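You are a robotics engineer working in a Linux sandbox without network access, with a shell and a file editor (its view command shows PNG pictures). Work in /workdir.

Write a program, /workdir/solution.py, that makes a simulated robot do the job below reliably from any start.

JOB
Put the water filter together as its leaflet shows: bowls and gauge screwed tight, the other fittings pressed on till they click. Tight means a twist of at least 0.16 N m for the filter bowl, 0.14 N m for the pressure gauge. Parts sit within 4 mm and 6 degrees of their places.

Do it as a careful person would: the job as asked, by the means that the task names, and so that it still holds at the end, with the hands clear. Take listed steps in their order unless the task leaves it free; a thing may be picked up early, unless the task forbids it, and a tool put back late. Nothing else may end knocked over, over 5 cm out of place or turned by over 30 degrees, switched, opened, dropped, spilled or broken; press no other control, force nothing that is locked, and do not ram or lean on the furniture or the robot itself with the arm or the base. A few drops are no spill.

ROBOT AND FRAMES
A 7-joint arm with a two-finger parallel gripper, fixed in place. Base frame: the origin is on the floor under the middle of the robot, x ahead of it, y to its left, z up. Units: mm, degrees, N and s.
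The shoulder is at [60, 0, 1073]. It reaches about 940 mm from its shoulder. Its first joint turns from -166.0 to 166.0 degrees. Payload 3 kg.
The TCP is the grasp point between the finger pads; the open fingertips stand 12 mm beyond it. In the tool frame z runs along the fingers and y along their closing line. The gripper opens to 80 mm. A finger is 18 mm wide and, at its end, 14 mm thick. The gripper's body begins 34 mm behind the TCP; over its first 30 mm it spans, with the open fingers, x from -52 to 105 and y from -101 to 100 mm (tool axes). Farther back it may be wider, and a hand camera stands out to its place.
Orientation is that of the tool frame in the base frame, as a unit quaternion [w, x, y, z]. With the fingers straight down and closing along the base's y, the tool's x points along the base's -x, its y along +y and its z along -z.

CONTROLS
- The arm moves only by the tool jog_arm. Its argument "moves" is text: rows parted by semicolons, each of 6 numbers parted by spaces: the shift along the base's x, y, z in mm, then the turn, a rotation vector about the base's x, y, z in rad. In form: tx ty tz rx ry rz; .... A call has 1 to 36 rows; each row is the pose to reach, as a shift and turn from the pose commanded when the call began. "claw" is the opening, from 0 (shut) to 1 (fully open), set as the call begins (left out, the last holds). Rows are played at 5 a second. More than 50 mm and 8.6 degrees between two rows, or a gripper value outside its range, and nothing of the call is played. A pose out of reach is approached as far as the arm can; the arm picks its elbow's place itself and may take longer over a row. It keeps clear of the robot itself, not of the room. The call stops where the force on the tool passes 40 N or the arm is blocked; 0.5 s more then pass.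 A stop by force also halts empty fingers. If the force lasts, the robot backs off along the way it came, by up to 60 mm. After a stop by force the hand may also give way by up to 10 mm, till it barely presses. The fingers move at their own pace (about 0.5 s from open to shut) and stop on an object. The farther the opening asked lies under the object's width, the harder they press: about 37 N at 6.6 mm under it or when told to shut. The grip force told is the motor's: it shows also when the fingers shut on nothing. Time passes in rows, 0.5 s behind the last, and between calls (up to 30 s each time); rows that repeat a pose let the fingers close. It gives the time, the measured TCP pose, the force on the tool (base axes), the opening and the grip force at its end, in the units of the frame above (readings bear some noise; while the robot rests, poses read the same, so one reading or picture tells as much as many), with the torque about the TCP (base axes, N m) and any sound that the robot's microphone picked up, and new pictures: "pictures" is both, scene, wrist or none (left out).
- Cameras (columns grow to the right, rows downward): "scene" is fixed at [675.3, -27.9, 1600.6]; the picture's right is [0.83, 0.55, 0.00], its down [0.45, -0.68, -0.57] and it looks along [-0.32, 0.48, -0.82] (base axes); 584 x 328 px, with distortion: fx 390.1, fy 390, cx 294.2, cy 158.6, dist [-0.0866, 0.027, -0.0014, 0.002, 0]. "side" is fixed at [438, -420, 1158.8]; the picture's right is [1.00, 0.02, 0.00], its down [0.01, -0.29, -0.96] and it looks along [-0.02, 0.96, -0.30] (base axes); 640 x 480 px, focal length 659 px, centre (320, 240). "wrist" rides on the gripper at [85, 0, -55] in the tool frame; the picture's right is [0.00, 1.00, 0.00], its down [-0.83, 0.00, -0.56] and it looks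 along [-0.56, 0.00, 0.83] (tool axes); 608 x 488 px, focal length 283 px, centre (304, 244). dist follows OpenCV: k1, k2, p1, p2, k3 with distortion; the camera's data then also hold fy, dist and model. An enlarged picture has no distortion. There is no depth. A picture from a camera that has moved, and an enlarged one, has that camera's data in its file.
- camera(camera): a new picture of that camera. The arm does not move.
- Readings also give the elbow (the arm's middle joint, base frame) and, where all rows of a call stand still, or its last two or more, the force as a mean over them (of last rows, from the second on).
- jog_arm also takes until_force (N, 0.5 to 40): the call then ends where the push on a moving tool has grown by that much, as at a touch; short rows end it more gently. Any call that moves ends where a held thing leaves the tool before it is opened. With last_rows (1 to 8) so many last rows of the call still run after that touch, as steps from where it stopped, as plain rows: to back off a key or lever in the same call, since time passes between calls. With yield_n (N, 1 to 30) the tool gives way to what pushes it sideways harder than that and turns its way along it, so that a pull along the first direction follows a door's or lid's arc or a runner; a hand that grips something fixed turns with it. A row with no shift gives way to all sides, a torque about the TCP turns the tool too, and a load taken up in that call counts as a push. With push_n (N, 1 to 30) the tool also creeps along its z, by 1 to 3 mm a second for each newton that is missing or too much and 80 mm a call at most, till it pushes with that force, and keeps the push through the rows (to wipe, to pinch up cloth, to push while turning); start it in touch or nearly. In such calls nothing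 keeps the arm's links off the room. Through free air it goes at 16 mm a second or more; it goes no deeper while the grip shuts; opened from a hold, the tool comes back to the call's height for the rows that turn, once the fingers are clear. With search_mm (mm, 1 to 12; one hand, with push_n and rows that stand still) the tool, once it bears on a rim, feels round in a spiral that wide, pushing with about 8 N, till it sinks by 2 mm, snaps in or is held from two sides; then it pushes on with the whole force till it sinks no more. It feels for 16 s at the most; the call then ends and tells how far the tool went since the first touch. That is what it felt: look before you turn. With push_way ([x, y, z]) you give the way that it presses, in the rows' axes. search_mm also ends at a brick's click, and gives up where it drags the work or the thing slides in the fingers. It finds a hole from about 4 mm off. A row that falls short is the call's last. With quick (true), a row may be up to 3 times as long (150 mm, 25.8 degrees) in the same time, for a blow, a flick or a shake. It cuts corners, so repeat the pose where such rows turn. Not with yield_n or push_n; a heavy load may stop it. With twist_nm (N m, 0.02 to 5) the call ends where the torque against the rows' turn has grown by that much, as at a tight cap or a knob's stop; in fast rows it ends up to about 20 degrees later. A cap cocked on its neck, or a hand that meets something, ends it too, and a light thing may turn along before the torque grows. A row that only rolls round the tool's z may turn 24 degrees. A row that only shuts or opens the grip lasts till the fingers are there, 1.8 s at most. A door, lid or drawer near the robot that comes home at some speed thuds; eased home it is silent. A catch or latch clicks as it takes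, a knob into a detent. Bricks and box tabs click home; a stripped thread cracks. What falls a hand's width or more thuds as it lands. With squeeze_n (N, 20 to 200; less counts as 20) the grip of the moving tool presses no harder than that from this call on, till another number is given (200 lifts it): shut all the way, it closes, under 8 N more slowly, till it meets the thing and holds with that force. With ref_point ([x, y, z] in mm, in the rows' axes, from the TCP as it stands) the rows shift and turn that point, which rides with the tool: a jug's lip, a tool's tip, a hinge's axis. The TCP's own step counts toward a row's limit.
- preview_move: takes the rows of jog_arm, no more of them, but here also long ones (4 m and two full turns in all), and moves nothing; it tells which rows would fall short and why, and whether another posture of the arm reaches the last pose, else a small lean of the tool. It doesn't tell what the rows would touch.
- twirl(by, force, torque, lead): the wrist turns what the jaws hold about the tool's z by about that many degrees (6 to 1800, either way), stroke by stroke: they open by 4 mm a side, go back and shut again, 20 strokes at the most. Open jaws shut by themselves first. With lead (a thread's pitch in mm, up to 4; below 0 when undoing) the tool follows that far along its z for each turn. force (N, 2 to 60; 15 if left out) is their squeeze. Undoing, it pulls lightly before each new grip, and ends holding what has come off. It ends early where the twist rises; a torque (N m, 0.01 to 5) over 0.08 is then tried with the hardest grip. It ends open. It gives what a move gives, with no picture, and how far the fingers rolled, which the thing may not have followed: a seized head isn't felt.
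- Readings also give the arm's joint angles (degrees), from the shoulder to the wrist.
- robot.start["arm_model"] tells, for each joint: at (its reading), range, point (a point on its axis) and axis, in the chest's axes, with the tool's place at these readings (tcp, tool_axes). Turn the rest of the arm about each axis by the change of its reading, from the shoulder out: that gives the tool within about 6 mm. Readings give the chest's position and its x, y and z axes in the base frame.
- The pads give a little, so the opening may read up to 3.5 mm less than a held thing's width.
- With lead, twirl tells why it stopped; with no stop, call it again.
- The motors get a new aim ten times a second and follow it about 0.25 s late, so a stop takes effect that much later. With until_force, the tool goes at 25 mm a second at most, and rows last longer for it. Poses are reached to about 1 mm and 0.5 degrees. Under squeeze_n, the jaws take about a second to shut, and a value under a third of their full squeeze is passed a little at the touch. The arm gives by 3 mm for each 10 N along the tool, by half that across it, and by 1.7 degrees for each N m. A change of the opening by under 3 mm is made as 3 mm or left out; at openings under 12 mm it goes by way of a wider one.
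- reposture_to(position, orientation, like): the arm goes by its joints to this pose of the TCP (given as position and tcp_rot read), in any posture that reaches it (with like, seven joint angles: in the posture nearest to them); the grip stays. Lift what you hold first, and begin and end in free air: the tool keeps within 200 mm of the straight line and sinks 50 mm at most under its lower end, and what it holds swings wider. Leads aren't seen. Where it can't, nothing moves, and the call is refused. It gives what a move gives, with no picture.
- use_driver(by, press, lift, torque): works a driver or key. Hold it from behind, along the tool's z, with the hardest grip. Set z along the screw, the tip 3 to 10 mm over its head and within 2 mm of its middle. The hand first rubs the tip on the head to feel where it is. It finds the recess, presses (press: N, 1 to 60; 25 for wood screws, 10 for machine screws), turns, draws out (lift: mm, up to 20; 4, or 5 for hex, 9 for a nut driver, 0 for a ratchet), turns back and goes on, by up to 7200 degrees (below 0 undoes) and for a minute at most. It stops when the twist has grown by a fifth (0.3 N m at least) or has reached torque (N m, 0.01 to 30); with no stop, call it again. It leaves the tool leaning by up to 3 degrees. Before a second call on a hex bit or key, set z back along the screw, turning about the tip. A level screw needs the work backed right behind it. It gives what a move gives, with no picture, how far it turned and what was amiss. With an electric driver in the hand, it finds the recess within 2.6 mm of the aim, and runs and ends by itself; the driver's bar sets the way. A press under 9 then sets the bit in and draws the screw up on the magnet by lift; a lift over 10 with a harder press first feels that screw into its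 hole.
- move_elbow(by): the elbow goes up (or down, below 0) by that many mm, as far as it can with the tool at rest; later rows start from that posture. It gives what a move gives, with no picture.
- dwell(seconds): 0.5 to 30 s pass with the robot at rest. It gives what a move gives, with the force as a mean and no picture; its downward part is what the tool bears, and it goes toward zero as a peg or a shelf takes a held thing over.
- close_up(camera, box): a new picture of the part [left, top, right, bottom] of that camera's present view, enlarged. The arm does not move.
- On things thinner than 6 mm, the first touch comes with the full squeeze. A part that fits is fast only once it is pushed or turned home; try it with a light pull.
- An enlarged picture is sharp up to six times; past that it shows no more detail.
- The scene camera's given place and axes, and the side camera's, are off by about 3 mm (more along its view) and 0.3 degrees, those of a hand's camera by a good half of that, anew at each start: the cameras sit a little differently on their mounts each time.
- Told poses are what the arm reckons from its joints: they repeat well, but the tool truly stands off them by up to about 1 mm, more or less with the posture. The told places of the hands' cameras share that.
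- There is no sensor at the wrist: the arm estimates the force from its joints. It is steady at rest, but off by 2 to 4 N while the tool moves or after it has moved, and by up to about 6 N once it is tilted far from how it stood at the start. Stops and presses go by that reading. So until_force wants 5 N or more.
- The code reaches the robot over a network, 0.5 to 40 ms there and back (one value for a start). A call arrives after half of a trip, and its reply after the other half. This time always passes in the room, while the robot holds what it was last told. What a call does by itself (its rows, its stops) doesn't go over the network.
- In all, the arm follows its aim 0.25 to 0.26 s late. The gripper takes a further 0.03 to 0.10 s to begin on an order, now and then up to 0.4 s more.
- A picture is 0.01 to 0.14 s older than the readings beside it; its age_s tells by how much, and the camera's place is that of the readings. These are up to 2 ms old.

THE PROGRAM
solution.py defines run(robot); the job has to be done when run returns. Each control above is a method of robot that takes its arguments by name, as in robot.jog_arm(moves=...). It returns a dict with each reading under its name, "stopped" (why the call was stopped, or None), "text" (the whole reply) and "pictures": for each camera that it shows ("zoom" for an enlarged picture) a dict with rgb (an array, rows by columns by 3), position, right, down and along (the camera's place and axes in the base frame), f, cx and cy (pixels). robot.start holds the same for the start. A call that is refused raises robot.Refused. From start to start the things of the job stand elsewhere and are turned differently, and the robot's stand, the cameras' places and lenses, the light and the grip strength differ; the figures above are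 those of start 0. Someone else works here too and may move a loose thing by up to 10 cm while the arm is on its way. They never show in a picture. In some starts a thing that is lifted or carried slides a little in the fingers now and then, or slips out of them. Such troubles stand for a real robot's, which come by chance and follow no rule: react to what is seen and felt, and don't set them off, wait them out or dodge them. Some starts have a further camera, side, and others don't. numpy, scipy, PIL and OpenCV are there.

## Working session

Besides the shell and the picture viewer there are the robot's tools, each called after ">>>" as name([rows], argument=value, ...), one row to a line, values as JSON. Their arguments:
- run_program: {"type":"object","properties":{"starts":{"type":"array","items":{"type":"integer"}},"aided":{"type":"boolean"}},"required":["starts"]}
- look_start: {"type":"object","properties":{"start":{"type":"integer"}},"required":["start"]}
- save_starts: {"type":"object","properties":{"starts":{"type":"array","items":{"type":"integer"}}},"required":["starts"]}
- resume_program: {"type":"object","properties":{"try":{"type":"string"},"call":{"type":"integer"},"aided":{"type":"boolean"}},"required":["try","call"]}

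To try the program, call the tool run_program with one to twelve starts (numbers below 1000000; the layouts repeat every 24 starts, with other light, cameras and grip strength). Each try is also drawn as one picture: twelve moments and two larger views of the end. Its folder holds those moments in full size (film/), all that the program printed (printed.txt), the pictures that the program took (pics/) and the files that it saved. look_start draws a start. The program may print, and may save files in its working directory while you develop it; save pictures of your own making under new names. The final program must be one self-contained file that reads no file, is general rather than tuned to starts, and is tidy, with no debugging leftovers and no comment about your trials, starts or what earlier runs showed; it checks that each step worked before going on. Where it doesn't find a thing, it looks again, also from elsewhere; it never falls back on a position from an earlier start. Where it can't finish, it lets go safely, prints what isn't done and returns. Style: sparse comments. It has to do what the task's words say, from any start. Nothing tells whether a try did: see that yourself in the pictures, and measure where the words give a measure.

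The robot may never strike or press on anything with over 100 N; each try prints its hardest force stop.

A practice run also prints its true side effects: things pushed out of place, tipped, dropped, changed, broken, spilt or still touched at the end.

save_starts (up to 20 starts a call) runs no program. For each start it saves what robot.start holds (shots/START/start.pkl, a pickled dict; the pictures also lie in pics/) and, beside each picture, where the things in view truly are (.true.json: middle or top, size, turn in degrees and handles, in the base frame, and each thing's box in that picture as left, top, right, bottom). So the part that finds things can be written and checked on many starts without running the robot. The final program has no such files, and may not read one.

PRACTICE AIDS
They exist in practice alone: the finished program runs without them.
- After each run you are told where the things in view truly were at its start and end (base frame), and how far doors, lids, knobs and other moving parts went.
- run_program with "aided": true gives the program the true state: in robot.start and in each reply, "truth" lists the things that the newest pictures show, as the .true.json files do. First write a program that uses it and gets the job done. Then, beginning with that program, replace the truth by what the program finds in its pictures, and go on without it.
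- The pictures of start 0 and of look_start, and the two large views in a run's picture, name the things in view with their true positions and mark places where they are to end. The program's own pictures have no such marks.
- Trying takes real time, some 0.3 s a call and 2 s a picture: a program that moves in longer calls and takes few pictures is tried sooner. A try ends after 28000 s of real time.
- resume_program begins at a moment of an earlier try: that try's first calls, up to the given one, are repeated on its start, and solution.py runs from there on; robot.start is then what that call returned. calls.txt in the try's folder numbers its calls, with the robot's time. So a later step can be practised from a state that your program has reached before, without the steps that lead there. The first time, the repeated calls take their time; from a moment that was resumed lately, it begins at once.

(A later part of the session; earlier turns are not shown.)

```bash
cd /workdir && cat prog/e_*.py prog/f_*.py
```

```text
# ---------------------------------------------------------------- planning

FINGER_SKIN = skin(fingers(2), 7)
HAND_SKIN = np.concatenate([skin(HAND, 14), skin([post(55, -260, -165)], 28)])
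LINK_SKIN = 70 * unit(np.array([(x, y, z) for x in (-1, 0, 1) for y in (-1, 0, 1) for z in (-1, 0)], float))
GAP = 10
TILTS = np.arange(-24, 24) * 7.5


def finger_skin(opening):
    return FINGER_SKIN + np.sign(FINGER_SKIN) * Y * (np.asarray(opening)[..., None, None] / 2 - 1)


def cloud(poses, points):
    """Points under each of the poses, as x, y and z of shape (poses, points)."""
    poses = np.float32(poses)
    return np.moveaxis(poses[:, :3, :3] @ np.float32(points).swapaxes(-1, -2) + poses[:, :3, 3:], 1, 0)


class Relief:
    """The solids seen from above, grown by margins of 1.5, 3, 4.5, 7.5, 12 and 18 mm."""
    CELL = 1.5

    def __init__(self, solids):
        spans = np.array([s.frame[:2, 3] + np.outer((-1, 1), np.abs(s.frame[:2, :3]) @ s.half) for s in solids])
        self.corner = np.float32(spans.min((0, 1)) - 25)
        self.size = ((spans.max((0, 1)) + 25 - self.corner) / self.CELL).astype(int).tolist()
        top = np.zeros(self.size, np.float32)
        for solid, ((i, j), (k, m)) in zip(solids, ((spans - self.corner) / self.CELL).astype(int)):
            spots = self.corner + (np.moveaxis(np.mgrid[i:k + 1, j:m + 1], 0, -1) + 0.5) * self.CELL
            heights = 2000 - solid.entry(np.insert(spots, 2, 2000, -1), -Z)
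            top[i:k + 1, j:m + 1] = np.maximum(top[i:k + 1, j:m + 1], heights)
        self.layers = []
        for cells in (1, 1, 1, 2, 3, 4):
            disc = np.uint8(np.hypot(*np.ogrid[-cells:cells + 1, -cells:cells + 1]) < cells + 0.3)
            top = cv2.dilate(top, disc) + 0.6 * cells * self.CELL
            self.layers.append(top)

    def cells(self, points):
        i, j = (np.clip((points[k] - self.corner[k]) / self.CELL, 0, self.size[k] - 1).astype(np.int32) for k in (0, 1))
        return i * self.size[1] + j

    def margins(self, points):
        """How many of the margins each row of a cloud keeps."""
        cells, kept = self.cells(points), np.full(len(points[2]), len(self.layers))
        close = points[2] <= self.layers[-1].take(cells)
        rows, cells, heights = close.nonzero()[0], cells[close], points[2][close]
        for count, layer in reversed(list(enumerate(self.layers))):
            kept[rows[heights <= layer.take(cells)]] = count
        return kept

    def rise(self, points):
        """How far each row of a cloud has to rise to keep the widest margin."""
        return (np.maximum(self.layers[-1].take(self.cells(points)), TABLE) - points[2]).max(-1)


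@dataclass(eq=False)
class Move:
    """A thing is taken at `source` and let go at `target`, to end at `rest`; `grasp` is the tool in its frame.

    The goal is "seat", "stub" or "table". With no grip the thing is dragged.
    """
    thing: Thing
    seat: Seat
    goal: str
    rest: np.ndarray
    source: np.ndarray
    target: np.ndarray
    grasp: np.ndarray
    grip: Grip
    cost: float


class Planner:
    """Chooses how to take and place the things of one kind, coming from above."""

    def __init__(self, arm, kind, held=None):
        self.arm, self.kind, self.held = arm, kind, held
        series = [(grip, grip.frame @ turn(Y, TILTS) @ DOWN @ shift(z=-back),
                   grip.cost + (back > 3) * (0.5 if grip.width < 45 else 2))
                  for grip in kind.grips for back in (3, 7)]
        if held:
            series.append((held.grip, held.grasp @ turn(Y, TILTS), 0))
        choices = [(grip, grasp, cost) for grip, grasps, cost in series for grasp in grasps]
        self.grips, self.grasps, self.prior = map(np.array, zip(*choices))
        self.widths = np.array([grip.width for grip in self.grips])

    def costs(self, tools, openings, T, relief, among=True):
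        """The cost of each tool pose at the thing that stands at T, and the postures."""
        lean, slope = angle(tools[..., :3, 2], -Z), np.abs(90 - angle(tools[..., :3, 1], Z))
        openings = np.broadcast_to(openings, lean.shape)
        live = np.nonzero((lean < 92) & (slope < 20) & among)
        cost, q = np.full(lean.shape, np.inf), np.zeros(lean.shape + (7,))
        own = Relief(Thing(self.kind, T).solids)
        for batch in np.array_split(np.transpose(live), len(live[0]) // 200 + 1):
            batch = tuple(batch.T)
            cost[batch] = self.crowding(tools[batch], openings[batch], relief, own)
        live = cost < np.inf
        q[live], reached = self.arm.postures(tools[live])
        joints = self.arm.forward(q[live])[1]
        links = np.concatenate([joints[:, 4:5] + share * (joints[:, 3:4] - joints[:, 4:5]) + LINK_SKIN
                                for share in (0, 0.2, 0.4)], 1)
        cost[live] += np.where(reached & (relief.rise(links.transpose(2, 0, 1)) < 0), self.arm.strain(q[live]), np.inf)
        for mishap in self.arm.mishaps:
            cost += 2 * ((norm(tools[..., :2, 3] - mishap[:2, 3], axis=-1) < 25)
                         & (np.abs(tools[..., :3, :3] - mishap[:3, :3]).max((-1, -2)) < 0.2))
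        return cost + (lean / 45) ** 2 + (slope / 10) ** 2, q

    @staticmethod
    def crowding(tools, openings, relief, own):
        tips = cloud(tools, finger_skin(openings))
        cost = np.array([np.inf, 6, 2, 0.7, 0.2, 0, 0])[relief.margins(tips)]
        cost[(own.margins(tips) == 0) | (tips[2].min(1) < TABLE + 1.5)] = np.inf
        free = cost < np.inf
        body = cloud(tools[free], HAND_SKIN)
        cost[free] += (np.array([np.inf, np.inf, np.inf, 3, 1, 0.3, 0])[relief.margins(body)]
                       + np.array([np.inf, np.inf, 2, 0.5, 0, 0, 0])[own.margins(body)]
                       + np.interp(body[2].min(1) - TABLE, (4, 15), (2, 0), left=np.inf))
        return cost

    def options(self, T, relief, among=True):
        """For each grasp of the thing at T its least cost, and the equivalent pose that has it."""
        poses = T @ self.kind.symmetries
        cost = self.costs(poses[:, None] @ self.grasps, self.widths + GAP, T, relief, among)[0]
        return cost.min(0), poses[cost.argmin(0)]

    def ease(self, T, relief):
        """The cost of the best grasp of the thing at T."""
        cost = (self.options(T, relief, self.prior < 0.1)[0] + self.prior).min()
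        return cost if cost < 2 else (self.options(T, relief)[0] + self.prior).min()

    def askew(self, cost, poses):
        """The options when a squat thing may also be left leaning a little, to right itself."""
        index, steps = np.arange(len(cost)), np.arange(-3, 4)[:, None]
        other = index - index % len(TILTS) + (index + steps) % len(TILTS)
        total = cost[other] + np.array([4, 1, 0.5, 0])[3 - np.abs(steps)]
        other = other[total.argmin(0), index]
        return total.min(0), poses[other] @ self.grasps[other] @ inv(self.grasps)

    def move(self, thing, seat, goal, relief, stops=(), straight=True):
        """The first move of the cheapest way to the goal, straight or by some of the stops (name, pose)."""
        if self.held:
            take, sources = np.full(len(self.grasps), np.inf), np.broadcast_to(thing.pose, self.grasps.shape)
            take[-len(TILTS) // 2] = 0
        else:
            take, sources = self.options(thing.pose, relief)
        exact = np.array([grip.exact for grip in self.grips])
        finish, targets = self.options(goal, relief, exact & (bool(stops) | (take < np.inf)))
        finish += (angle((targets @ self.grasps)[:, :3, 2], -Z) / 35) ** 2
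        ways = [(finish if straight else finish + np.inf, targets, ("seat" if seat else "table", goal))]
        if stops:
            leave = [self.options(T, relief) for _, T in stops]
            arrive = [self.askew(*option) if name == "table" and self.kind.is_squat else option
                      for (name, _), option in zip(stops, leave)]
            leave_cost, arrive_cost = (np.array([cost for cost, _ in side]) for side in (leave, arrive))
            onward = finish if straight else np.minimum(finish, 20)
            for _ in range(4):
                through = arrive_cost + (leave_cost + self.prior + onward).min(1, keepdims=True) + 3
                onward = np.minimum(onward, through.min(0))
            ways += zip(through, (poses for _, poses in arrive), stops)
        total = take + self.prior + np.array([way[0] for way in ways])
        way, k = np.unravel_index(total.argmin(), total.shape)
        return Move(thing, seat, *ways[way][2], sources[k], ways[way][1][k], self.grasps[k], self.grips[k],
                    total[way, k])

    def drag(self, thing, relief, ahead, allowed):
        """The best stroke of the fingertips on top of a thing to where it can be taken among the things `ahead`."""
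        points = apply(thing.pose, skin(self.kind.solids, 3))
        top = points[points[:, 2] > points[:, 2].max() - 1.5].mean(0)
        top[2] = points[:, 2].max() + 3
        tools = (turn(Z, np.arange(24) * 15)[:, None] @ turn(Y, np.arange(-3, 4) * 15) @ DOWN).reshape(-1, 4, 4)
        tools = shift(*top) @ tools @ shift(9 * np.sign(tools[:, 2, 0].round(2)), 0, -12)
        best = Move(thing, None, "table", *[None] * 5, np.inf)
        for way in turn(Z, np.arange(24) * 15)[:, :3, 0]:
            starts = shift(*-5 * way) @ tools
            cost = self.costs(starts, 0, thing.pose, relief)[0]
            for distance in range(15, 200, 15):
                step = shift(*distance * way)
                T = step @ thing.pose
                if not allowed(T) or not relief.margins(cloud(shift(z=[4]) @ T, self.kind.skin))[0]:
                    break
                cost = np.maximum(cost, self.costs(step @ starts, 0, T, relief, cost < np.inf)[0])
                total = cost.min() + distance / 20
                if total >= best.cost:
                    break
                total += self.ease(T, ahead)
                if total < best.cost:
                    best = Move(thing, None, "table", T, thing.pose, T, inv(thing.pose) @ starts[cost.argmin()], None,
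                                total)
        return best

    def stroke(self, T, depth, relief):
        """The best grasp for screwing the thing at T down: cost, first tool pose, degrees and width."""
        step = 7.5
        tools = (T @ turn(Z, -np.arange(48) * step))[:, None] @ self.grasps
        steep = angle(self.grasps[:, :3, 2], -Z) < 50
        (high, q), (low, _) = (self.costs(level @ tools, self.widths + GAP, level @ T, relief, steep)
                               for level in shift(z=[0, -depth]))
        cost = worst = np.maximum(high, low) + self.prior
        best = (np.inf, None, 0, 0)
        for n in range(1, 17):
            wraps = np.abs(np.roll(q[..., 6], -n, 0) - np.roll(q[..., 6], 1 - n, 0)) > 1
            worst = np.maximum(worst, np.where(wraps, np.inf, np.roll(cost, -n, 0)))
            first, k = np.unravel_index(worst.argmin(), worst.shape)
            total = worst[first, k] + 20 / n
            if total < best[0]:
                best = (total, tools[first, k], n * step, self.widths[k])
        return best
# ---------------------------------------------------------------- moving and looking

class Trouble(Exception):
    """Something went otherwise than planned."""


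def paced(path, mm, degrees):
    """Poses along a path, no farther apart than that."""
    path = np.array(path)
    far, turned = apart(path[1:], path[:-1])
    along = np.r_[0, np.cumsum(np.maximum(far / mm, turned / degrees) + 1e-6)]
    marks = np.linspace(0, along[-1], int(along[-1] + 1.99))[1:]
    return list(pose(Slerp(along, Rotation.from_matrix(path[:, :3, :3]))(marks).as_matrix(),
                     np.stack([np.interp(marks, along, path[:, k, 3]) for k in range(3)], 1)))


class Hand:
    def __init__(self, robot):
        self.robot, self.reading, self.arm = robot, robot.start, Arm(robot.start)
        self.aim, self.offset, self.gain, self.heard = self.pose, np.zeros(3), np.ones(3), ""

    @property
    def pose(self):
        return tool_pose(self.reading)

    @property
    def width(self):
        return self.reading["width"]

    def call(self, control, **arguments):
        try:
            self.reading = {**self.reading, **getattr(self.robot, control)(**arguments)}
        except self.robot.Refused as refusal:
            raise Trouble(f"refused: {refusal}") from None
        self.heard += "".join(line for line in self.reading["text"].splitlines() if "heard" in line)
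        return self.reading["stopped"]

    def play(self, poses, **options):
        """Goes through the poses, one a row. Tells whether a touch or twist that was asked for ended it."""
        for first in range(0, len(poses), 36):
            start, rows = self.aim, np.array(poses[first:first + 36])
            moves = np.hstack([rows[:, :3, 3] - start[:3, 3], rotvec(rows[:, :3, :3] @ start[:3, :3].T)])
            stopped = self.call("jog_arm", moves="; ".join(" ".join(f"{v:.4f}" for v in row) for row in moves),
                                **options)
            far, turned = apart(self.pose, rows[-1])
            # Under a load the arm stands off its aim and comes back to it later.
            adrift = (far > 1.2 or turned > 1) and not options.keys() & {"claw", "twist_nm"}
            self.aim = self.pose if stopped or adrift else rows[-1]
            if "push_n" in options:
                return False
            if stopped and "asked" in stopped:
                return True
            if stopped or far > 8 or turned > 4:
                raise Trouble(stopped or "the arm fell short")
        return False

    def rise(self, mm):
        self.play(paced([self.aim, shift(z=mm) @ self.aim], 20, 7))

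    def descend(self, goal, mm, force):
        """Goes across to stand over the goal, then down till a touch. Tells how high above it that was."""
        above = shift(z=self.aim[2, 3] - goal[2, 3]) @ goal
        self.play(paced([self.aim, above], 5, 2) + paced([above, goal], mm, 2), until_force=force)
        return self.pose[2, 3] - goal[2, 3]

    def stay(self, rows, **options):
        self.play([self.aim] * rows, **options)

    def open(self, opening):
        self.stay(1, claw=min(opening, 80) / 80)

    def release(self, width):
        """Opens around a fixed thing, and rocks a pad free if it has caught on that."""
        self.open(width + GAP)
        if norm(self.reading["ft_force"][:2]) > 4:
            self.open(width + GAP / 2)
            self.play(list(self.aim @ turn(X, [1.5, 3, 3, 1.5, 0, -1.5, -3, -3, -1.5, 0, 0])))
            self.open(width + GAP)

    def close(self, squeeze):
        self.stay(4, claw=0, squeeze_n=squeeze)

    def push(self, force, rows=8, **options):
        self.stay(rows, push_n=force, push_way=[0, 0, -1], **options)

    def skin(self, load=()):
        return np.concatenate([HAND_SKIN, finger_skin(self.width), np.reshape(load, (-1, 3))])

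    def travel(self, goal, relief, load=(), floor=40):
        """Goes to the goal, or as far above it as keeps off the relief and `floor` mm over the table."""
        posture = self.arm.postures(goal[None])[0][0]
        now = np.radians(self.reading["joint angles"])
        path = self.arm.forward(np.linspace(now, posture, int(np.abs(posture - now).max() / 0.02) + 2))[0]
        path[0], path[-1] = self.aim, goal
        points = cloud(path, self.skin(load))
        rise = np.maximum(relief.rise(points) + 10, TABLE + floor - points[2].min(1))
        level = maximum_filter1d(path[:, 2, 3] + np.maximum(rise, 0), 7)
        path[:, 2, 3] = np.minimum(np.maximum.accumulate(level), np.maximum.accumulate(level[::-1])[::-1])
        self.play(paced([self.aim, path[0]], 30, 7) + [path[0]] + paced(path, 40, 7))

    def look(self, box=None):
        self.stay(2, pictures="none" if box else "wrist")
        if box:
            self.call("close_up", camera="wrist", box=box)
        picture = self.reading["pictures"]["zoom" if box else "wrist"]
        return View(picture, self.pose, self.width, self.offset, self.gain)

    def calibrate(self):
        """Takes the camera's colour cast and its true place from the open fingers."""
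        self.open(80)
        view = self.look([114, 250, 494, 488])
        gain = white_gain(view, self.width)
        view.rgb *= gain
        offset, score = camera_offset(view, self.width)
        self.gain = self.gain * gain
        if score > 0.5:
            self.offset = self.offset + offset
        return score > 0.5
```

```bash
cd /workdir && cat prog/g_*.py prog/h_*.py
```

```text
# ---------------------------------------------------------------- what stands where

def assembly(seats):
    """The base's shape with these seats filled."""
    return replace(BASE, details=BASE.details + [s.moved(seat.place) for seat in seats for s in seat.kind.solids])


class World:
    """The things as last seen, and the seats that are done."""

    def __init__(self, arm):
        self.arm, self.things, self.done = arm, [], []
        self.base = self.ground = None

    def of(self, *kinds):
        return [thing for thing in self.things if thing.kind in kinds]

    def wanted(self, kind):
        return kind.count - len(self.of(kind)) - sum(seat.kind is kind for seat in self.done)

    def solids(self, but=()):
        return [solid for thing in self.things if thing not in but for solid in thing.solids]

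    def relief(self, but=(), more=()):
        return Relief([block((0, 0, 0), (1, 1, 1)), *self.solids(but), *more])

    def start_of(self, seat):
        return self.base.pose @ seat.place @ shift(z=seat.thread)

    def finish(self, thing):
        self.things.remove(thing)
        self.done.append(thing.seat)
        self.base.kind = assembly(self.done)

    def put(self, thing, T):
        if thing is self.base:
            for rider in self.things:
                if rider.seat:
                    rider.pose = T @ inv(thing.pose) @ rider.pose
        thing.pose = T

    def follow(self, thing, views):
        """Refits a thing. Tells whether the views bear it out; None if they show too little of its place."""
        others = self.solids([thing])
        if judge(thing.kind, thing.pose, views, others)[2] < 0.15:
            return None
        T = fit(thing.kind, thing.pose, views, others, 6)
        if judge(thing.kind, T, views, others)[0] < thing.kind.sure * (1 if apart(T, thing.pose)[0] > 3 else 0.5):
            return False
        self.put(thing, T)
        return True

    def search(self, kind, views, around):
        if self.wanted(kind) > 0:
            found = detect(kind, self.wanted(kind), views, self.solids(self.of(HOLDER) * (kind is SPOUT)), around)
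            self.things += found
            if kind is SPOUT and found and found[0].pose[2, 2] > 0.9:
                self.things = [thing for thing in self.things if thing.kind is not HOLDER]
                self.things.append(Thing(HOLDER, found[0].pose @ inv(SPOUT.rests[0])))

    def find_base(self, views):
        if self.base and self.follow(self.base, views) is not False:
            return True
        others = self.solids([thing for thing in self.things if thing.seat or thing is self.base])
        found = detect(assembly(self.done), 1, views, others, (self.arm.shoulder[:2], 1100))
        if found and self.base:
            self.put(self.base, found[0].pose)
        elif found:
            self.base = found[0]
            self.things += found
        return bool(found)

    def take_stock(self, views, held):
        """Forgets the loose things that have gone, and searches around the base for what is missing."""
        middle, first = self.base.pose[:2, 3], self.ground is None
        if first:
            self.search(LEAFLET, views, (middle + 450 * unit(middle - self.arm.shoulder[:2]), 700))
        gone = [thing for thing in self.of(*LIDS, *PARTS)
                if not thing.seat and thing is not held and self.follow(thing, views) is False]
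        self.things = [thing for thing in self.things if thing not in gone]
        for kind in [lid for lid in LIDS if first or any(thing.kind is lid for thing in gone)] + PARTS:
            self.search(kind, views, (middle, 520))
        if first:
            self.ground = cv2.convexHull(np.float32(
                [thing.pose[:2, 3] if thing.kind is LEAFLET else thing.middle[:2] for thing in self.things]))

    def free_spots(self, thing):
        """A few spots on the table with room around them, in easy reach."""
        low, high = self.ground.min((0, 1)), self.ground.max((0, 1))
        spots = np.mgrid[low[0]:high[0]:15, low[1]:high[1]:15].reshape(2, -1).T
        spots = spots[[cv2.pointPolygonTest(self.ground, tuple(spot), True) > 10 for spot in spots]]
        points = np.concatenate([s.surface(15) for s in self.solids([thing, self.base])
                                 + Thing(assembly(SEATS), self.base.pose).solids])
        tall = np.clip((points[:, 2] - TABLE - 30) * 0.4, 0, 30)
        room = np.array([(norm(points[:, :2] - spot, axis=1) - tall).min() for spot in spots])
        merit = np.minimum(room, 80) - 0.25 * np.maximum(0, np.abs(norm(spots - self.arm.shoulder[:2], axis=1) - 600) - 70)
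        chosen = []
        for _ in range(2):
            chosen.append(spots[merit.argmax()])
            merit[norm(spots - chosen[-1], axis=1) < 90] = -np.inf
        return chosen

    def stops(self, thing, seat, relief):
        """Poses in which a thing may be left on its way: on the table, or loosely on its stub."""
        kind = thing.kind
        rests = kind.rests[1:] if kind is SPOUT else [rest for rest in kind.rests if rest[2, 2] > -0.9]
        stops = [("table", shift(*spot, TABLE) @ turn(Z, way) @ shift(*-apply(rest, kind.middle)[:2]) @ rest)
                 for spot in self.free_spots(thing) for rest in rests
                 for way in range(0, 1 if kind.is_round and rest[2, 2] > 0.9 else 360, 30)]
        if kind is SPOUT and seat in self.open_seats():
            stops += [("stub", self.start_of(seat) @ shift(z=2) @ turn(Z, way)) for way in range(0, 360, 15)]
        points = skin(kind.solids, 8)
        return [(name, T) for name, T in stops
                if relief.margins(cloud(shift(z=[24 * (name == "stub")]) @ T, points))[0] > 3]

    def open_seats(self):
        """The seats of the leaflet's present step that may be filled next."""
        step = next(([seat for seat in step if seat not in self.done] for step in STEPS
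                     if not set(step) <= set(self.done)), [])
        return [seat for seat in step if seat.kind.count == 1 or seat is step[0]]

    def route(self, thing, seat, straight=True, held=None):
        planner, relief = Planner(self.arm, thing.kind, held), self.relief([thing])
        move = planner.move(thing, seat, self.start_of(seat), relief, straight=straight)
        if move.cost > 5.5 and (held or planner.ease(thing.pose, relief) < np.inf):
            move = planner.move(thing, seat, self.start_of(seat), relief, self.stops(thing, seat, relief), straight)
        return move

    def set_aside(self, thing):
        seat = next(seat for seat in SEATS if seat.kind is thing.kind and seat not in self.done)
        return self.route(thing, seat, straight=False)

    def unblock(self, things):
        """A move that takes a part out of the way of one of these, if there is any."""
        moves = []
        for thing in things:
            planner = Planner(self.arm, thing.kind)
            near = [other for other in self.of(*PARTS) if other is not thing and norm(other.middle - thing.middle) < 250]
            if planner.ease(thing.pose, self.relief([thing, *near])) < np.inf:
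                moves += [(min(planner.ease(thing.pose, self.relief([thing, other])), 20)
                           + norm(other.middle - thing.middle) / 100, other) for other in near]
        for _, other in sorted(moves, key=lambda entry: entry[0]):
            move = self.set_aside(other)
            if move.cost < np.inf:
                return move
        return None

    def shut_in_by(self, move):
        """The loose parts that would be hard to take once this move's seat is filled."""
        loose = self.of(*PARTS)
        now, then = self.relief(loose), self.relief(loose, Thing(move.thing.kind, move.target).solids)
        for thing in loose:
            if thing is not move.thing and norm(thing.middle[:2] - move.target[:2, 3]) < 330:
                planner = Planner(self.arm, thing.kind)
                cost = planner.ease(thing.pose, then)
                if cost > 4 and cost > planner.ease(thing.pose, now) + 1:
                    yield thing

    def next_move(self):
        due = [(thing, seat) for seat in self.open_seats() for thing in self.of(seat.kind)]
        moves = []
        for thing, seat in sorted(due, key=lambda pair: -pair[0].pose[2, 2]):
            moves.append(self.route(thing, seat))
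            if moves[-1].cost < 1.5:
                break
        move = min(moves, key=lambda move: move.cost, default=None)
        if not move or move.cost == np.inf:
            return self.unblock([thing for thing, _ in due])
        if move.goal == "seat" and not move.thing.kind.is_squat:
            for thing in self.shut_in_by(move):
                early = self.set_aside(thing)
                early = early if early.cost < np.inf else self.unblock([thing])
                if early:
                    return early
        return move
# ---------------------------------------------------------------- the job

IN_HAND = (0.4, 0.2, 4, 0.2, 1, 0.3)
LOOSELY_IN_HAND = (3, 2, 3, 10, 10, 10)
ON_SEAT = (0.7, 0.7, 4, 0.5, 0.5, 5)
SURVEY = np.array([(-70, 230), (-70, -190), (-130, 10)])


class Job:
    def __init__(self, robot):
        self.hand = Hand(robot)
        self.world = World(self.hand.arm)
        self.held = None
        self.troubles = 0
        self.chance = np.random.default_rng(0)
        scene = robot.start["pictures"]["scene"]
        eye, along = np.array(scene["position"]), np.array(scene["along"])
        self.search_at = (eye + along * (TABLE - eye[2]) / along[2])[:2]

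    def travel(self, goal, floor=40):
        but, load = [], ()
        if self.held:
            but, load = [self.held.thing], apply(inv(self.held.grasp), skin(self.held.thing.kind.solids, 8))
        self.hand.travel(goal, self.world.relief(but), load, floor)

    def look(self):
        view = self.hand.look()
        if self.held:
            self.held.thing.pose = self.hand.pose @ inv(self.held.grasp)
        return view

    def look_down(self, spot):
        shoulder = self.hand.arm.shoulder[:2]
        out = unit(spot - shoulder) * np.clip(norm(spot - shoulder), 450, 680)
        camera = shift(*shoulder + out, TABLE + 460) @ turn(Z, heading(out) + 165) @ turn(Y, 34) @ DOWN
        self.travel(camera @ shift(-85, 0, 55), floor=150 if self.held else 300)
        return self.look()

    def survey(self):
        """Looks over the table from above, from other places after each trouble, and takes stock."""
        hand, world = self.hand, self.world
        jitter = self.chance.normal(0, 40 * np.clip(self.troubles - 1, 0, 2), (4, 2))
        views = [self.look_down(self.search_at + jitter[3])]
        middle = world.base.pose[:2, 3] if world.find_base(views) else self.search_at
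        out = unit(middle - hand.arm.shoulder[:2])
        views += [self.look_down(middle + spot) for spot in (SURVEY + jitter[:3]) @ [out, (-out[1], out[0])]]
        if not world.find_base(views):
            raise Trouble("the base isn't to be seen")
        if world.ground is None:
            gain = neck_gain(views, world.base)
            hand.gain = hand.gain * gain
            for view in views:
                view.rgb *= gain
        world.take_stock(views, self.held and self.held.thing)
        missing = [kind.name for kind in PARTS if world.wanted(kind) > 0]
        if missing and self.troubles < 3:
            raise Trouble("not to be seen: " + ", ".join(missing))
        self.search_at = None
        if self.held:
            move = world.route(self.held.thing, self.held.seat, self.held.goal == "seat", self.held)
            self.held = move if move.cost < np.inf else self.held

    def confirm(self, thing, views):
        """Refits a thing. A first doubt calls for a survey; what that has borne out is believed."""
        seen = self.world.follow(thing, views)
        if seen is False and not thing.doubted:
            thing.doubted = True
            raise Trouble(f"the {thing.kind.name} isn't where it was")
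        thing.doubted = False

    def check_room(self, tool, thing):
        points = cloud(shift(z=[2]) @ tool, self.hand.skin())
        if not self.world.relief([thing]).margins(points)[0]:
            raise Trouble(f"no room for the hand at the {thing.kind.name}")

    def straddle(self, thing, tool, width):
        """Brings the open fingers around a thing, to `tool` if it is still where it was."""
        hand, world = self.hand, self.world
        grasp = inv(thing.pose) @ tool
        hand.open(width + GAP)
        hover = shift(z=max(60, Relief(thing.solids).rise(cloud(tool[None], hand.skin()))[0])) @ tool
        self.travel(hover)
        if hand.pose[2, 3] > hover[2, 3] + 20 and hand.descend(hover, 5, 10) > 5:
            raise Trouble("something is in the hand's way")
        self.confirm(world.base if thing.seat else thing, [self.look()])
        tool = thing.pose @ grasp
        self.check_room(tool, thing)
        if hand.descend(tool, 5, 8) > 2:
            raise Trouble(f"the fingers met something at the {thing.kind.name}")
        return tool

    def grip(self, thing, width):
        self.hand.close(20 if thing.kind is SEAL else 200)
        if not -6 < self.hand.width - width < 3:
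            self.hand.open(width + GAP)
            raise Trouble(f"the {thing.kind.name} wasn't caught")

    def let_go(self, width):
        self.hand.open(width + GAP)
        self.held = None
        self.hand.rise(60)

    def take(self, move):
        tool = self.straddle(move.thing, move.source @ move.grasp, move.grip.width)
        self.grip(move.thing, move.grip.width)
        off = inv(tool) @ self.hand.pose
        move.grasp = move.grasp @ shift(off[0, 3], 0, off[2, 3]) @ turn(Y, np.degrees(rotvec(off[:3, :3])[1]))
        self.held, move.thing.seat = move, None

    def see_hold(self, views):
        """Finds whether the held thing has slid or turned in the fingers."""
        move = self.held
        thing, kind, others = move.thing, move.thing.kind, self.world.solids([move.thing])
        across = move.grasp[:3, 1]
        squash = np.eye(4)
        if kind.is_round:
            squash[:3, :3] += (self.hand.width / move.grip.width - 1) * np.outer(across, across)
        jaws = thing.pose @ pose(np.stack([np.cross(across, Z), across, Z], 1), move.grasp[:3, 3])
        spread, frame = (IN_HAND, jaws) if move.grip.exact else (LOOSELY_IN_HAND, self.hand.pose)
        T = fit(kind, thing.pose @ squash, views, others, 6, spread, frame)
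        seen = judge(kind, T, views, others)[0] > kind.sure
        T, points = T @ inv(squash), skin(kind.solids, 8)
        if seen and norm(apply(T, points) - apply(thing.pose, points), axis=1).max() > 2.5 * move.grip.exact:
            thing.pose, move.grasp = T, inv(T) @ self.hand.pose

    def lower(self, tool):
        """Lowers the held thing till it bears, feeling for its post if it comes down beside that."""
        hand = self.hand
        for _ in range(3):
            if hand.descend(shift(z=-2) @ tool, 3, 6) < 6:
                return
            hand.push(10, search_mm=5)
            if hand.pose[2, 3] - tool[2, 3] < 4:
                return
            tool = shift(*(hand.pose - tool)[:2, 3]) @ tool
        raise Trouble(f"the {self.held.thing.kind.name} doesn't go on")

    def press(self):
        hand = self.hand
        for force in (10, 17, 24, 30, 30):
            if "snap" not in hand.heard:
                hand.push(force)
        hand.push(2, rows=5)
        if "snap" not in hand.heard:
            raise Trouble(f"the {self.held.thing.kind.name} doesn't click")

    def deliver(self):
        hand, world, move = self.hand, self.world, self.held
        thing, seat, on_table = move.thing, move.seat, move.goal == "table"
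        height = 30 if on_table else seat.lead_in - seat.thread + 10
        base = world.base.pose
        self.travel(shift(z=height) @ move.target @ move.grasp)
        for last in (False, True):
            views = [self.look()]
            self.see_hold(views)
            if not on_table:
                self.confirm(world.base, views)
            moved = UPRIGHT if on_table else world.base.pose @ inv(base)
            tool = moved @ move.target @ move.grasp
            self.check_room(tool, thing)
            if last or hand.pose[2, 3] < tool[2, 3] + height + 25:
                break
            if hand.descend(shift(z=height) @ tool, 5, 8) > 5:
                raise Trouble(f"the {thing.kind.name} met something")
        hand.heard = ""
        if not on_table:
            self.lower(tool)
        elif hand.descend(shift(z=-1) @ tool, 3, 6) > 8:
            raise Trouble(f"the {thing.kind.name} met something")
        if move.goal == "seat" and seat.clicks:
            self.press()
        self.let_go(move.grip.width)
        thing.pose, thing.seat, thing.turned = moved @ move.rest, None if on_table else seat, 0
        if move.goal == "seat" and not seat.turns:
            self.inspect(thing)

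    def inspect(self, thing):
        """Looks whether a thing sits in its place."""
        world, views = self.world, [self.look()]
        self.confirm(world.base, views)
        others, place = world.solids([thing]), world.base.pose @ thing.seat.place
        T = fit(thing.kind, place, views, others, 6, ON_SEAT, place)
        score, _, share = judge(thing.kind, T, views, others)
        if not thing.seat.clicks and not thing.seat.turns and share > 0.3:
            if score < 0.2:
                thing.seat = None
                raise Trouble(f"the {thing.kind.name} isn't in its place")
            if T[2, 3] > place[2, 3] + 4:
                thing.pose = T
                raise Trouble(f"the {thing.kind.name} sits too high")
        world.finish(thing)

    def screw(self, thing):
        """Turns a thing down stroke by stroke, slowly near the end, till it resists two grips in a row."""
        hand, seat = self.hand, thing.seat
        cost, first, span, width = Planner(hand.arm, thing.kind).stroke(
            thing.pose, seat.thread, self.world.relief([thing]))
        if cost == np.inf:
            raise Trouble(f"no room to turn the {thing.kind.name}")
        first = self.straddle(thing, first, width)
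        axis, full, stops, gone = shift(*thing.pose[:3, 3]), 360 * seat.turns, 0, 0

        def helix(degrees, turned):
            depth = seat.thread * np.minimum(turned / full, 1)
            return list(axis @ shift(z=-depth) @ turn(Z, -degrees) @ inv(axis) @ first)

        while stops < 2:
            if thing.turned > 1.5 * full:
                raise Trouble(f"the {thing.kind.name} doesn't tighten")
            if gone:
                hand.open(width + GAP)
                hand.play(helix(np.linspace(gone, 0, int(gone / 7.5) + 2)[1:], thing.turned))
            self.grip(thing, width)
            fast = np.clip(full - 60 - thing.turned, 0, span) * (not stops)
            angles = np.r_[np.arange(0, fast, 7.5), np.arange(fast, span, 1.5), span][1:]
            stopped = hand.play(helix(angles, thing.turned + angles + 60), twist_nm=0.45)
            gone = apart(hand.pose, first)[1]
            stops = (stops + 1 if gone < 10 else 1) if stopped else 0
            thing.turned += gone
        self.let_go(width)
        self.inspect(thing)

    def advance(self):
        world, done = self.world, len(self.world.done)
        waiting = [thing for thing in world.things if thing.seat and thing.seat.turns]
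        if self.search_at is not None:
            self.survey()
        elif self.held:
            self.deliver()
        elif waiting:
            self.screw(waiting[0])
        else:
            move = world.next_move()
            if move is None:
                raise Trouble(f"no way to take the {world.open_seats()[0].kind.name}")
            self.take(move)
        self.troubles *= len(world.done) == done

    def recover(self):
        """Gets the hand clear after a trouble, and has the table surveyed."""
        hand, move = self.hand, self.held
        self.troubles += 1
        if self.search_at is None:
            self.search_at = hand.pose[:2, 3]
            hand.arm.mishaps.append(hand.pose)
        hand.stay(3)
        if move and hand.width < move.grip.width - 7:
            self.world.things.remove(move.thing)
            self.held = None
        if not self.held and hand.reading["grip_force"] > 5:
            hand.open(hand.width + GAP)
        if hand.pose[2, 3] < TABLE + 300:
            hand.rise(50)


def run(robot):
    job = Job(robot)
    job.hand.calibrate()
    while job.world.open_seats() and job.troubles < 8:
        try:
            job.advance()
        except Trouble as trouble:
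            print("Trouble:", trouble)
            job.recover()
    job.hand.rise(80)
    left = [seat.kind.name for seat in SEATS if seat not in job.world.done]
    print("Not done: " + ", ".join(left) if left else "The filter is put together.")
```

```bash
cd /workdir && cat h.py dev/log.py resume.py ps.py why.py lk.py lg.sh build.sh
```

```text
# common offline harness: exec(open('/workdir/h.py').read())
import sys,time,pickle,glob,json,os,re
exec(''.join(open(f).read()+'\n' for f in sorted(glob.glob('/workdir/prog/*.py'))))
from PIL import Image
np.set_printoptions(precision=1,suppress=True,linewidth=160)
def L(f): return pickle.load(open(f,'rb'))
def save(n,im): Image.fromarray(im).save('/workdir/tmp/'+n+'.png')
ALL=[BASE,LEAFLET,HOLDER,*LIDS,*PARTS]
arm=Arm(L('/workdir/shots/0/start.pkl'))
def kind_of(n,c): return [k for k in ALL if k.name==n and (n!='jar lid' or k.marks[0].colour==c)][0]
def mkview(d):
    v=View.__new__(View); v.__dict__.update(d); v.u8=d['rgb']; v.rgb=np.float32(d['rgb']); v.size=np.array(v.rgb.shape[1::-1])
    v.fingers=[Solid(v.tool@s.frame,s.half+1.5) for s in fingers(d.get('opening',80))]; return v
def draw(v,things,s=2):
    im=cv2.resize(np.uint8(np.clip(v.rgb,0,255)),None,fx=s,fy=s,interpolation=cv2.INTER_CUBIC)
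    for t in things:
        if not (t.kind.marks or t.kind.edges): continue
        oth=[x for o in things if o is not t for x in o.solids]+v.fingers
        P=seen_outline(t.kind,t.pose,v,oth)[0]
        for u in v.project(P)[0]: cv2.circle(im,(int((u[0]+.5)*s),int((u[1]+.5)*s)),1 if s>1.5 else 0,(0,255,0),-1)
    return im
def rundir(run): return glob.glob(f'/workdir/runs/{run}*')[0]
def state_world(s):
    w=World(arm); arm.mishaps=[]
    w.things=[Thing(ALL[k],T,None if i is None else SEATS[i],tu) for k,T,i,tu in s['things']]; w.done=[SEATS[i] for i in s['done']]; w.ground=s['ground']
    if w.of(BASE): w.base=w.of(BASE)[0]; w.base.kind=assembly(w.done)
    return w
def load_state(run,k): s=L(rundir(run)+'/states.pkl')[k]; return state_world(s),s
def load_look(run,call):
    d=L(rundir(run)+f'/look{call:04d}.pkl'); s=d['state']; v=mkview(d['view']); w=state_world(s); held=None
    if s['held'] and s['held'][0] is not None: held=w.things[s['held'][0]]; held.pose=v.tool@inv(s['held'][6])
    return v,w,held,d
def looks(run): return sorted(int(f[-8:-4]) for f in glob.glob(rundir(run)+'/look*.pkl'))
def world_of(s):
    w=World(arm); arm.mishaps=[]; w.things=[Thing(kind_of(n,c),T) for n,c,T in L(f'/workdir/tmp/worlds/{s}.pkl')]; w.base=w.of(BASE)[0]
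    w.ground=cv2.convexHull(np.float32([t.pose[:2,3] if t.kind is LEAFLET else t.middle[:2] for t in w.things]))
    return w
def any_world(a): return load_state(a.split(':')[0],int(a.split(':')[1]))[0] if ':' in a else world_of(int(a))
def lean(T): return int(angle(-T[:3,2],Z))
def solids(things): return [s for t in things for s in t.solids]
COL={'red':(255,40,40),'orange':(255,150,0),'green':(0,200,0),'blue':(60,60,255),'black':(0,0,0),'white':(255,255,255),'clear':(150,200,255),'yellow':(255,255,0),None:(120,120,120)}
def top(things,s=0.5,label='',ground=None):
    e=unit([t for t in things if t.kind is LEAFLET or t.kind.name=='filter base'][0].pose[:2,3]-[60,0]); n=np.array([e[1],-e[0]])
    im=np.full((int(700*s),int(960*s),3),(190,160,130),np.uint8)
    def px(p): p=p[...,:2]-[60,0]; return np.stack([(p@n+480)*s,(1000-p@e)*s],-1)
    for r in (500,600,700,800,900): cv2.circle(im,tuple(int(x) for x in px(np.array([60,0.]))),int(r*s),(160,130,100) if r!=800 else (100,60,40),1)
    for so in sorted(solids(things),key=lambda so:so.surface(30)[:,2].max()):
        cv2.fillConvexPoly(im,cv2.convexHull(px(so.surface(5)).astype(np.int32)),COL.get(so.colour,(200,200,200)))
    if ground is not None: cv2.polylines(im,[px(ground.reshape(-1,2)).astype(np.int32)],True,(255,0,255),1)
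    cv2.putText(im,label,(5,20),0,0.7,(0,0,0),2)
    return im
def grid(ims,cols):
    ims=list(ims)
    while len(ims)%cols: ims.append(ims[0]*0)
    return np.vstack([np.hstack(ims[i:i+cols]) for i in range(0,len(ims),cols)])
def why(P,T,relief):
    poses=T@P.kind.symmetries
    tools=(poses[:,None]@P.grasps).reshape(-1,4,4); op=np.tile(P.widths+GAP,len(poses))
    lean, slope = angle(tools[:, :3, 2], -Z), np.abs(90 - angle(tools[:, :3, 1], Z))
    ok=(lean<92)&(slope<20); tools,op,lean=tools[ok],op[ok],lean[ok]
    if not len(op): return 'no grasp'
    q,ok=arm.postures(tools); n0=len(ok); tools,op,q,lean=tools[ok],op[ok],q[ok],lean[ok]
    if not len(q): return 'no ik'
    own=Relief(Thing(P.kind,poses[0]).solids)
    tips, body = cloud(tools, finger_skin(op)), cloud(tools, HAND_SKIN)
    joints = arm.forward(q)[1]
    links = np.concatenate([joints[:, 4:5] + share * (joints[:, 3:4] - joints[:, 4:5]) + LINK_SKIN for share in (0, 0.2, 0.4)], 1).transpose(2,0,1)
    T=dict(tipT=tips[2].min(1)>TABLE+1.5,bodyT=body[2].min(1)>TABLE+4,ownT=own.margins(tips)>0,ownB=own.margins(body)>1,links=relief.rise(links)<0,tips=relief.margins(tips)>0,body=relief.margins(body)>2)
    a=np.ones(len(q),bool); o=f'ik {len(q)}/{n0} lean {lean.min():.0f}-{lean.max():.0f} '
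    for k,v in T.items(): a&=v; o+=f'{k} {a.sum()} '
    return o
import pickle, time, sys, traceback
np.set_printoptions(precision=1, suppress=True, linewidth=200)
ALL = [BASE, LEAFLET, HOLDER, *LIDS, *PARTS]
LOG, NCALL, JOB, STATES, LOOKS, RESUME = open("log.txt", "w"), [0], [None], [], [], None
def log(*a): print(*a, file=LOG, flush=True)
def kidx(k): return 0 if k.name == "filter base" else ALL.index(k)
def snapshot(job):
    w, m = job.world, job.held
    return dict(call=NCALL[0], things=[(kidx(t.kind), t.pose.copy(), SEATS.index(t.seat) if t.seat else None, t.turned) for t in w.things],
        done=[SEATS.index(s) for s in w.done], ground=w.ground, offset=job.hand.offset, gain=job.hand.gain, search_at=job.search_at, troubles=job.troubles,
        arm=job.hand.arm.__dict__, held=m and (w.things.index(m.thing) if m.thing in w.things else None, SEATS.index(m.seat) if m.seat else None, m.goal, m.rest, m.source, m.target, m.grasp, m.thing.kind.grips.index(m.grip), m.cost))
def restore(job, s):
    w = job.world
    w.things = [Thing(ALL[k], T, None if i is None else SEATS[i], turned) for k, T, i, turned in s["things"]]
    w.done = [SEATS[i] for i in s["done"]]; w.ground = s["ground"]
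    w.base = next((t for t in w.things if t.kind is BASE), None)
    if w.base: w.base.kind = assembly(w.done)
    job.hand.offset, job.hand.gain, job.search_at, job.troubles = s["offset"], s["gain"], s["search_at"], s["troubles"]
    if s["held"] and s["held"][0] is not None:
        i, seat, goal, rest, source, target, grasp, g, cost = s["held"]; t = w.things[i]
        job.held = Move(t, None if seat is None else SEATS[seat], goal, rest, source, target, grasp, t.kind.grips[g], cost)
CENTRE = {"filter base": (0,0,40), "seal": (0,0,6), "filter bowl": (0,0,66), "spout": (29.75,0,73), "inlet elbow": (7,0,16)}
def versus(thing):
    truth = JOB[0].hand.reading.get("truth") or []
    c = apply(thing.pose, CENTRE.get(thing.kind.name, thing.kind.middle))
    ts = [t for t in truth if thing.kind.name in t["name"]]
    if not ts: return ""
    t = min(ts, key=lambda t: norm(c - t["centre"]))
    return f"err {c - t['centre']} tilt {angle(thing.pose[:3,2], Z):.1f}/{t['tilt']} yaw {heading(thing.pose[:2,0]):.1f}/{t['yaw']}"
def wrap(cls, name, before=None, after=None):
    f = getattr(cls, name)
    def g(self, *a, **k):
        x = before(self, *a, **k) if before else None
        r = f(self, *a, **k)
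        if after: after(self, r, x, *a, **k)
        return r
    setattr(cls, name, g)
def after_call(h, r, x, control, **k):
    NCALL[0] += 1; d = h.reading
    opts = {a: (round(b, 2) if isinstance(b, float) else b) for a, b in k.items() if a not in ("moves", "push_way", "box")}
    extra = [l for l in d["text"].splitlines() if "heard" in l or "felt" in l or "search" in l]
    log(f"    #{NCALL[0]} t{d['time']} n{k.get('moves', '').count(';') + 1} {opts} p{d['position']} F{d['ft_force']} Tz{d['wrist_torque'][2]} w{d['width']} q3 {d['joint angles'][2]}", (r or "")[:110], *extra)
wrap(Hand, "call", after=after_call)
def after_look(h, view, x, box=None):
    if not box:
        d = dict(view.__dict__); d.pop("fingers"); d["rgb"] = np.uint8(np.clip(view.rgb, 0, 255)); d["opening"] = h.width
        pickle.dump(dict(view=d, state=snapshot(JOB[0]), truth=h.reading.get("truth")), open(f"look{NCALL[0]:04d}.pkl", "wb"))
wrap(Hand, "look", after=after_look)
def after_follow(w, r, T, thing, views):
    s = judge(thing.kind, thing.pose, views, w.solids([thing]))
    if r is False or len(views) == 1: log(f"  follow {thing.kind.name} {r} score {s[0]:.2f} share {s[2]:.2f} moved {thing.pose[:3,3] - T[:3,3]} {apart(T, thing.pose)[1]:.1f}", versus(thing))
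wrap(World, "follow", lambda w, thing, views: thing.pose, after_follow)
def after_sight(job, r, grasp, views):
    m = job.held; c = shift(*m.thing.kind.middle); d = inv(m.grasp) @ c; e = inv(grasp) @ c
    log("  in hand:", versus(m.thing)) if m.grasp is grasp else log(f"  in hand: SLID {d[:3,3] - e[:3,3]} turned {np.degrees(rotvec(d[:3,:3] @ e[:3,:3].T))}", versus(m.thing))
wrap(Job, "see_hold", lambda job, views: job.held.grasp, after_sight)
def lean_of(T): return int(angle(-T[:3, 2], Z))
def before_take(job, m): log(f"take {m.thing.kind.name} at {m.thing.middle} -> {m.goal} cost {m.cost:.1f} lean {lean_of(m.source @ m.grasp)},{lean_of(m.target @ m.grasp)} grip {m.thing.kind.grips.index(m.grip)}")
wrap(Job, "take", before_take)
wrap(Job, "screw", lambda job, t: log("screw", t.kind.name), lambda job, r, x, t: log(f"  screwed {t.turned:.0f}"))
wrap(Job, "deliver", lambda job: log("deliver", job.held.thing.kind.name, job.held.goal))
wrap(Job, "survey", lambda job: log("survey"), lambda job, r, x: log("  missing", [k.name for k in PARTS if job.world.wanted(k) > 0], "leaflets", len(job.world.of(LEAFLET))))
wrap(Job, "recover", lambda job: log("TROUBLE", sys.exc_info()[1]))
def before_advance(job):
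    STATES.append(snapshot(job)); pickle.dump(STATES, open("states.pkl", "wb")); log(f"[{len(STATES) - 1}] call {NCALL[0]} cpu {time.process_time():.0f}")
wrap(Job, "advance", before_advance)
_init = Job.__init__
def init(job, robot):
    JOB[0] = job
    if RESUME is None: return _init(job, robot)
    s = pickle.loads(RESUME); NCALL[0] = s["call"]
    def arm_init(a, start): a.__dict__.update(s["arm"])
    Arm.__init__ = arm_init; Hand.calibrate = lambda h: True
    robot.start["pictures"] = {"scene": dict(position=[0, 0, 2000], along=[0, 0, -1])}
    _init(job, robot); restore(job, s)
Job.__init__ = init

_fit = fit
def fit(kind, T, views, others, reach, spread=RESTING, frame=None):
    R = _fit(kind, T, views, others, reach, spread, frame)
    if spread in (IN_HAND, LOOSELY_IN_HAND, ON_SEAT):
        s = judge(kind, R, views, others); d = inv(frame) @ R @ inv(T) @ frame
        log(f"  fit {'seat' if spread is ON_SEAT else 'hand'} {kind.name} score {s[0]:.2f} share {s[2]:.2f} by {d[:3,3]} {np.degrees(rotvec(d[:3,:3]))}", versus(Thing(kind, R)) if spread is ON_SEAT else "")
    return R
# resume.py RUN K: writes dev/_resume.py for state K of that run; prints the call number
import sys,pickle,glob
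s=pickle.load(open(glob.glob(f'/workdir/runs/{sys.argv[1]}*/states.pkl')[0],'rb'))[int(sys.argv[2])]
open('/workdir/dev/_resume.py','w').write('RESUME = '+repr(pickle.dumps(s))+'\n'); print('call',s['call'])
exec(open('/workdir/h.py').read())
SH={SEAL:'s',SEDIMENT:'W',CARBON:'K',CERAMIC:'O',BOWL:'B',GAUGE:'G',KNOB:'kn',CAP:'cap',ELBOW:'E',SPOUT:'sp'}
def simulate(w,stop=None):
    out=[]
    for it in range(45):
        if not w.open_seats(): return ' '.join(out)+f' OK{it}'
        m=w.next_move()
        if m is None: return ' '.join(out)+' STUCK '+str([s.kind.name for s in w.open_seats()])
        o=SH.get(m.thing.kind,'BASE')+{'seat':'','table':'>t','stub':'>p'}.get(m.goal,'>'+m.goal)
        if m.cost>3 or m.goal!='seat': o+=f'{m.cost:.0f}({lean(m.source@m.grasp)},{lean(m.target@m.grasp)})'
        w.put(m.thing,m.rest); m.thing.seat=m.seat if m.goal in('seat','stub') else None
        if m.goal=='seat':
            if m.seat.turns:
                r=Planner(arm,m.thing.kind).stroke(m.thing.pose,m.seat.thread,w.relief([m.thing]))
                if r[0]>3: o+=f'/{r[0]:.0f}:{r[2]:.0f}'
            w.finish(m.thing)
        out.append(o)
    return ' '.join(out)+' LOOP'
if __name__=='__main__':
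  for s in sys.argv[1:]:
    t0=time.time(); o=simulate(any_world(s)); print(s,f'{time.time()-t0:.0f}s',o,flush=True)
exec(open('/workdir/h.py').read())
ims=[]
for a in sys.argv[1:]:
    w=any_world(a); ims.append(top(w.things,0.5,a,w.ground))
    for seat in w.open_seats():
        for t in w.of(seat.kind):
            P=Planner(arm,t.kind); print(a,t.kind.name,t.middle.round(),'tilt',angle(t.pose[:3,2],Z).round(),'ease %.1f %.1f'%(P.ease(t.pose,w.relief([t])),P.ease(t.pose,w.relief(w.of(*PARTS)))),why(P,t.pose,w.relief([t])))
save('top',grid(ims,min(3,len(ims))))
# lk.py RUN COLS CALL[:x0,y0,x1,y1[:scale]] ... : draws the looks with the believed state
exec(open('/workdir/h.py').read())
ims=[]
for a in sys.argv[3:]:
    c,*box=a.split(':'); v,w,held,d=load_look(sys.argv[1],int(c))
    if box:
        x0,y0,x1,y1=map(int,box[0].split(',')); s=int(box[1]) if len(box)>1 else 2; im=draw(v,w.things,s)[y0*s:y1*s,x0*s:x1*s]
    else: im=draw(v,w.things,1)
    ims.append(np.ascontiguousarray(im)); cv2.putText(ims[-1],c,(3,14),0,0.5,(255,255,0),1)
save('lk',grid(ims,int(sys.argv[2])))
#!/bin/bash
# lg.sh RUN FROM TO [calls]: the log between two states
awk -v a="[$2]" -v b="[$3]" '$1==a{p=1} $1==b{p=0} p' /workdir/runs/$1*/log.txt | if [ -z "$4" ]; then grep -v "^    #"; else cat; fi | sed 's/np.float64//g; s/ -0\. / 0 /g; s/ 0\. / 0 /g; s/  */ /g; s/the commanded.*//; s/the force on the tool changed by as much as was asked/TOUCH/' | cut -c1-160
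#!/bin/bash
# build.sh [dev files...]: concatenates prog/*.py (and dev files) into solution.py
cd /workdir
python3 - "$@" <<'PY'
import sys,glob
parts=[open(f).read().strip('\n') for f in sorted(glob.glob('prog/*.py'))+sys.argv[1:]]
open('solution.py','w').write('\n\n\n'.join(parts)+'\n')
PY
python3 -m py_compile solution.py
```

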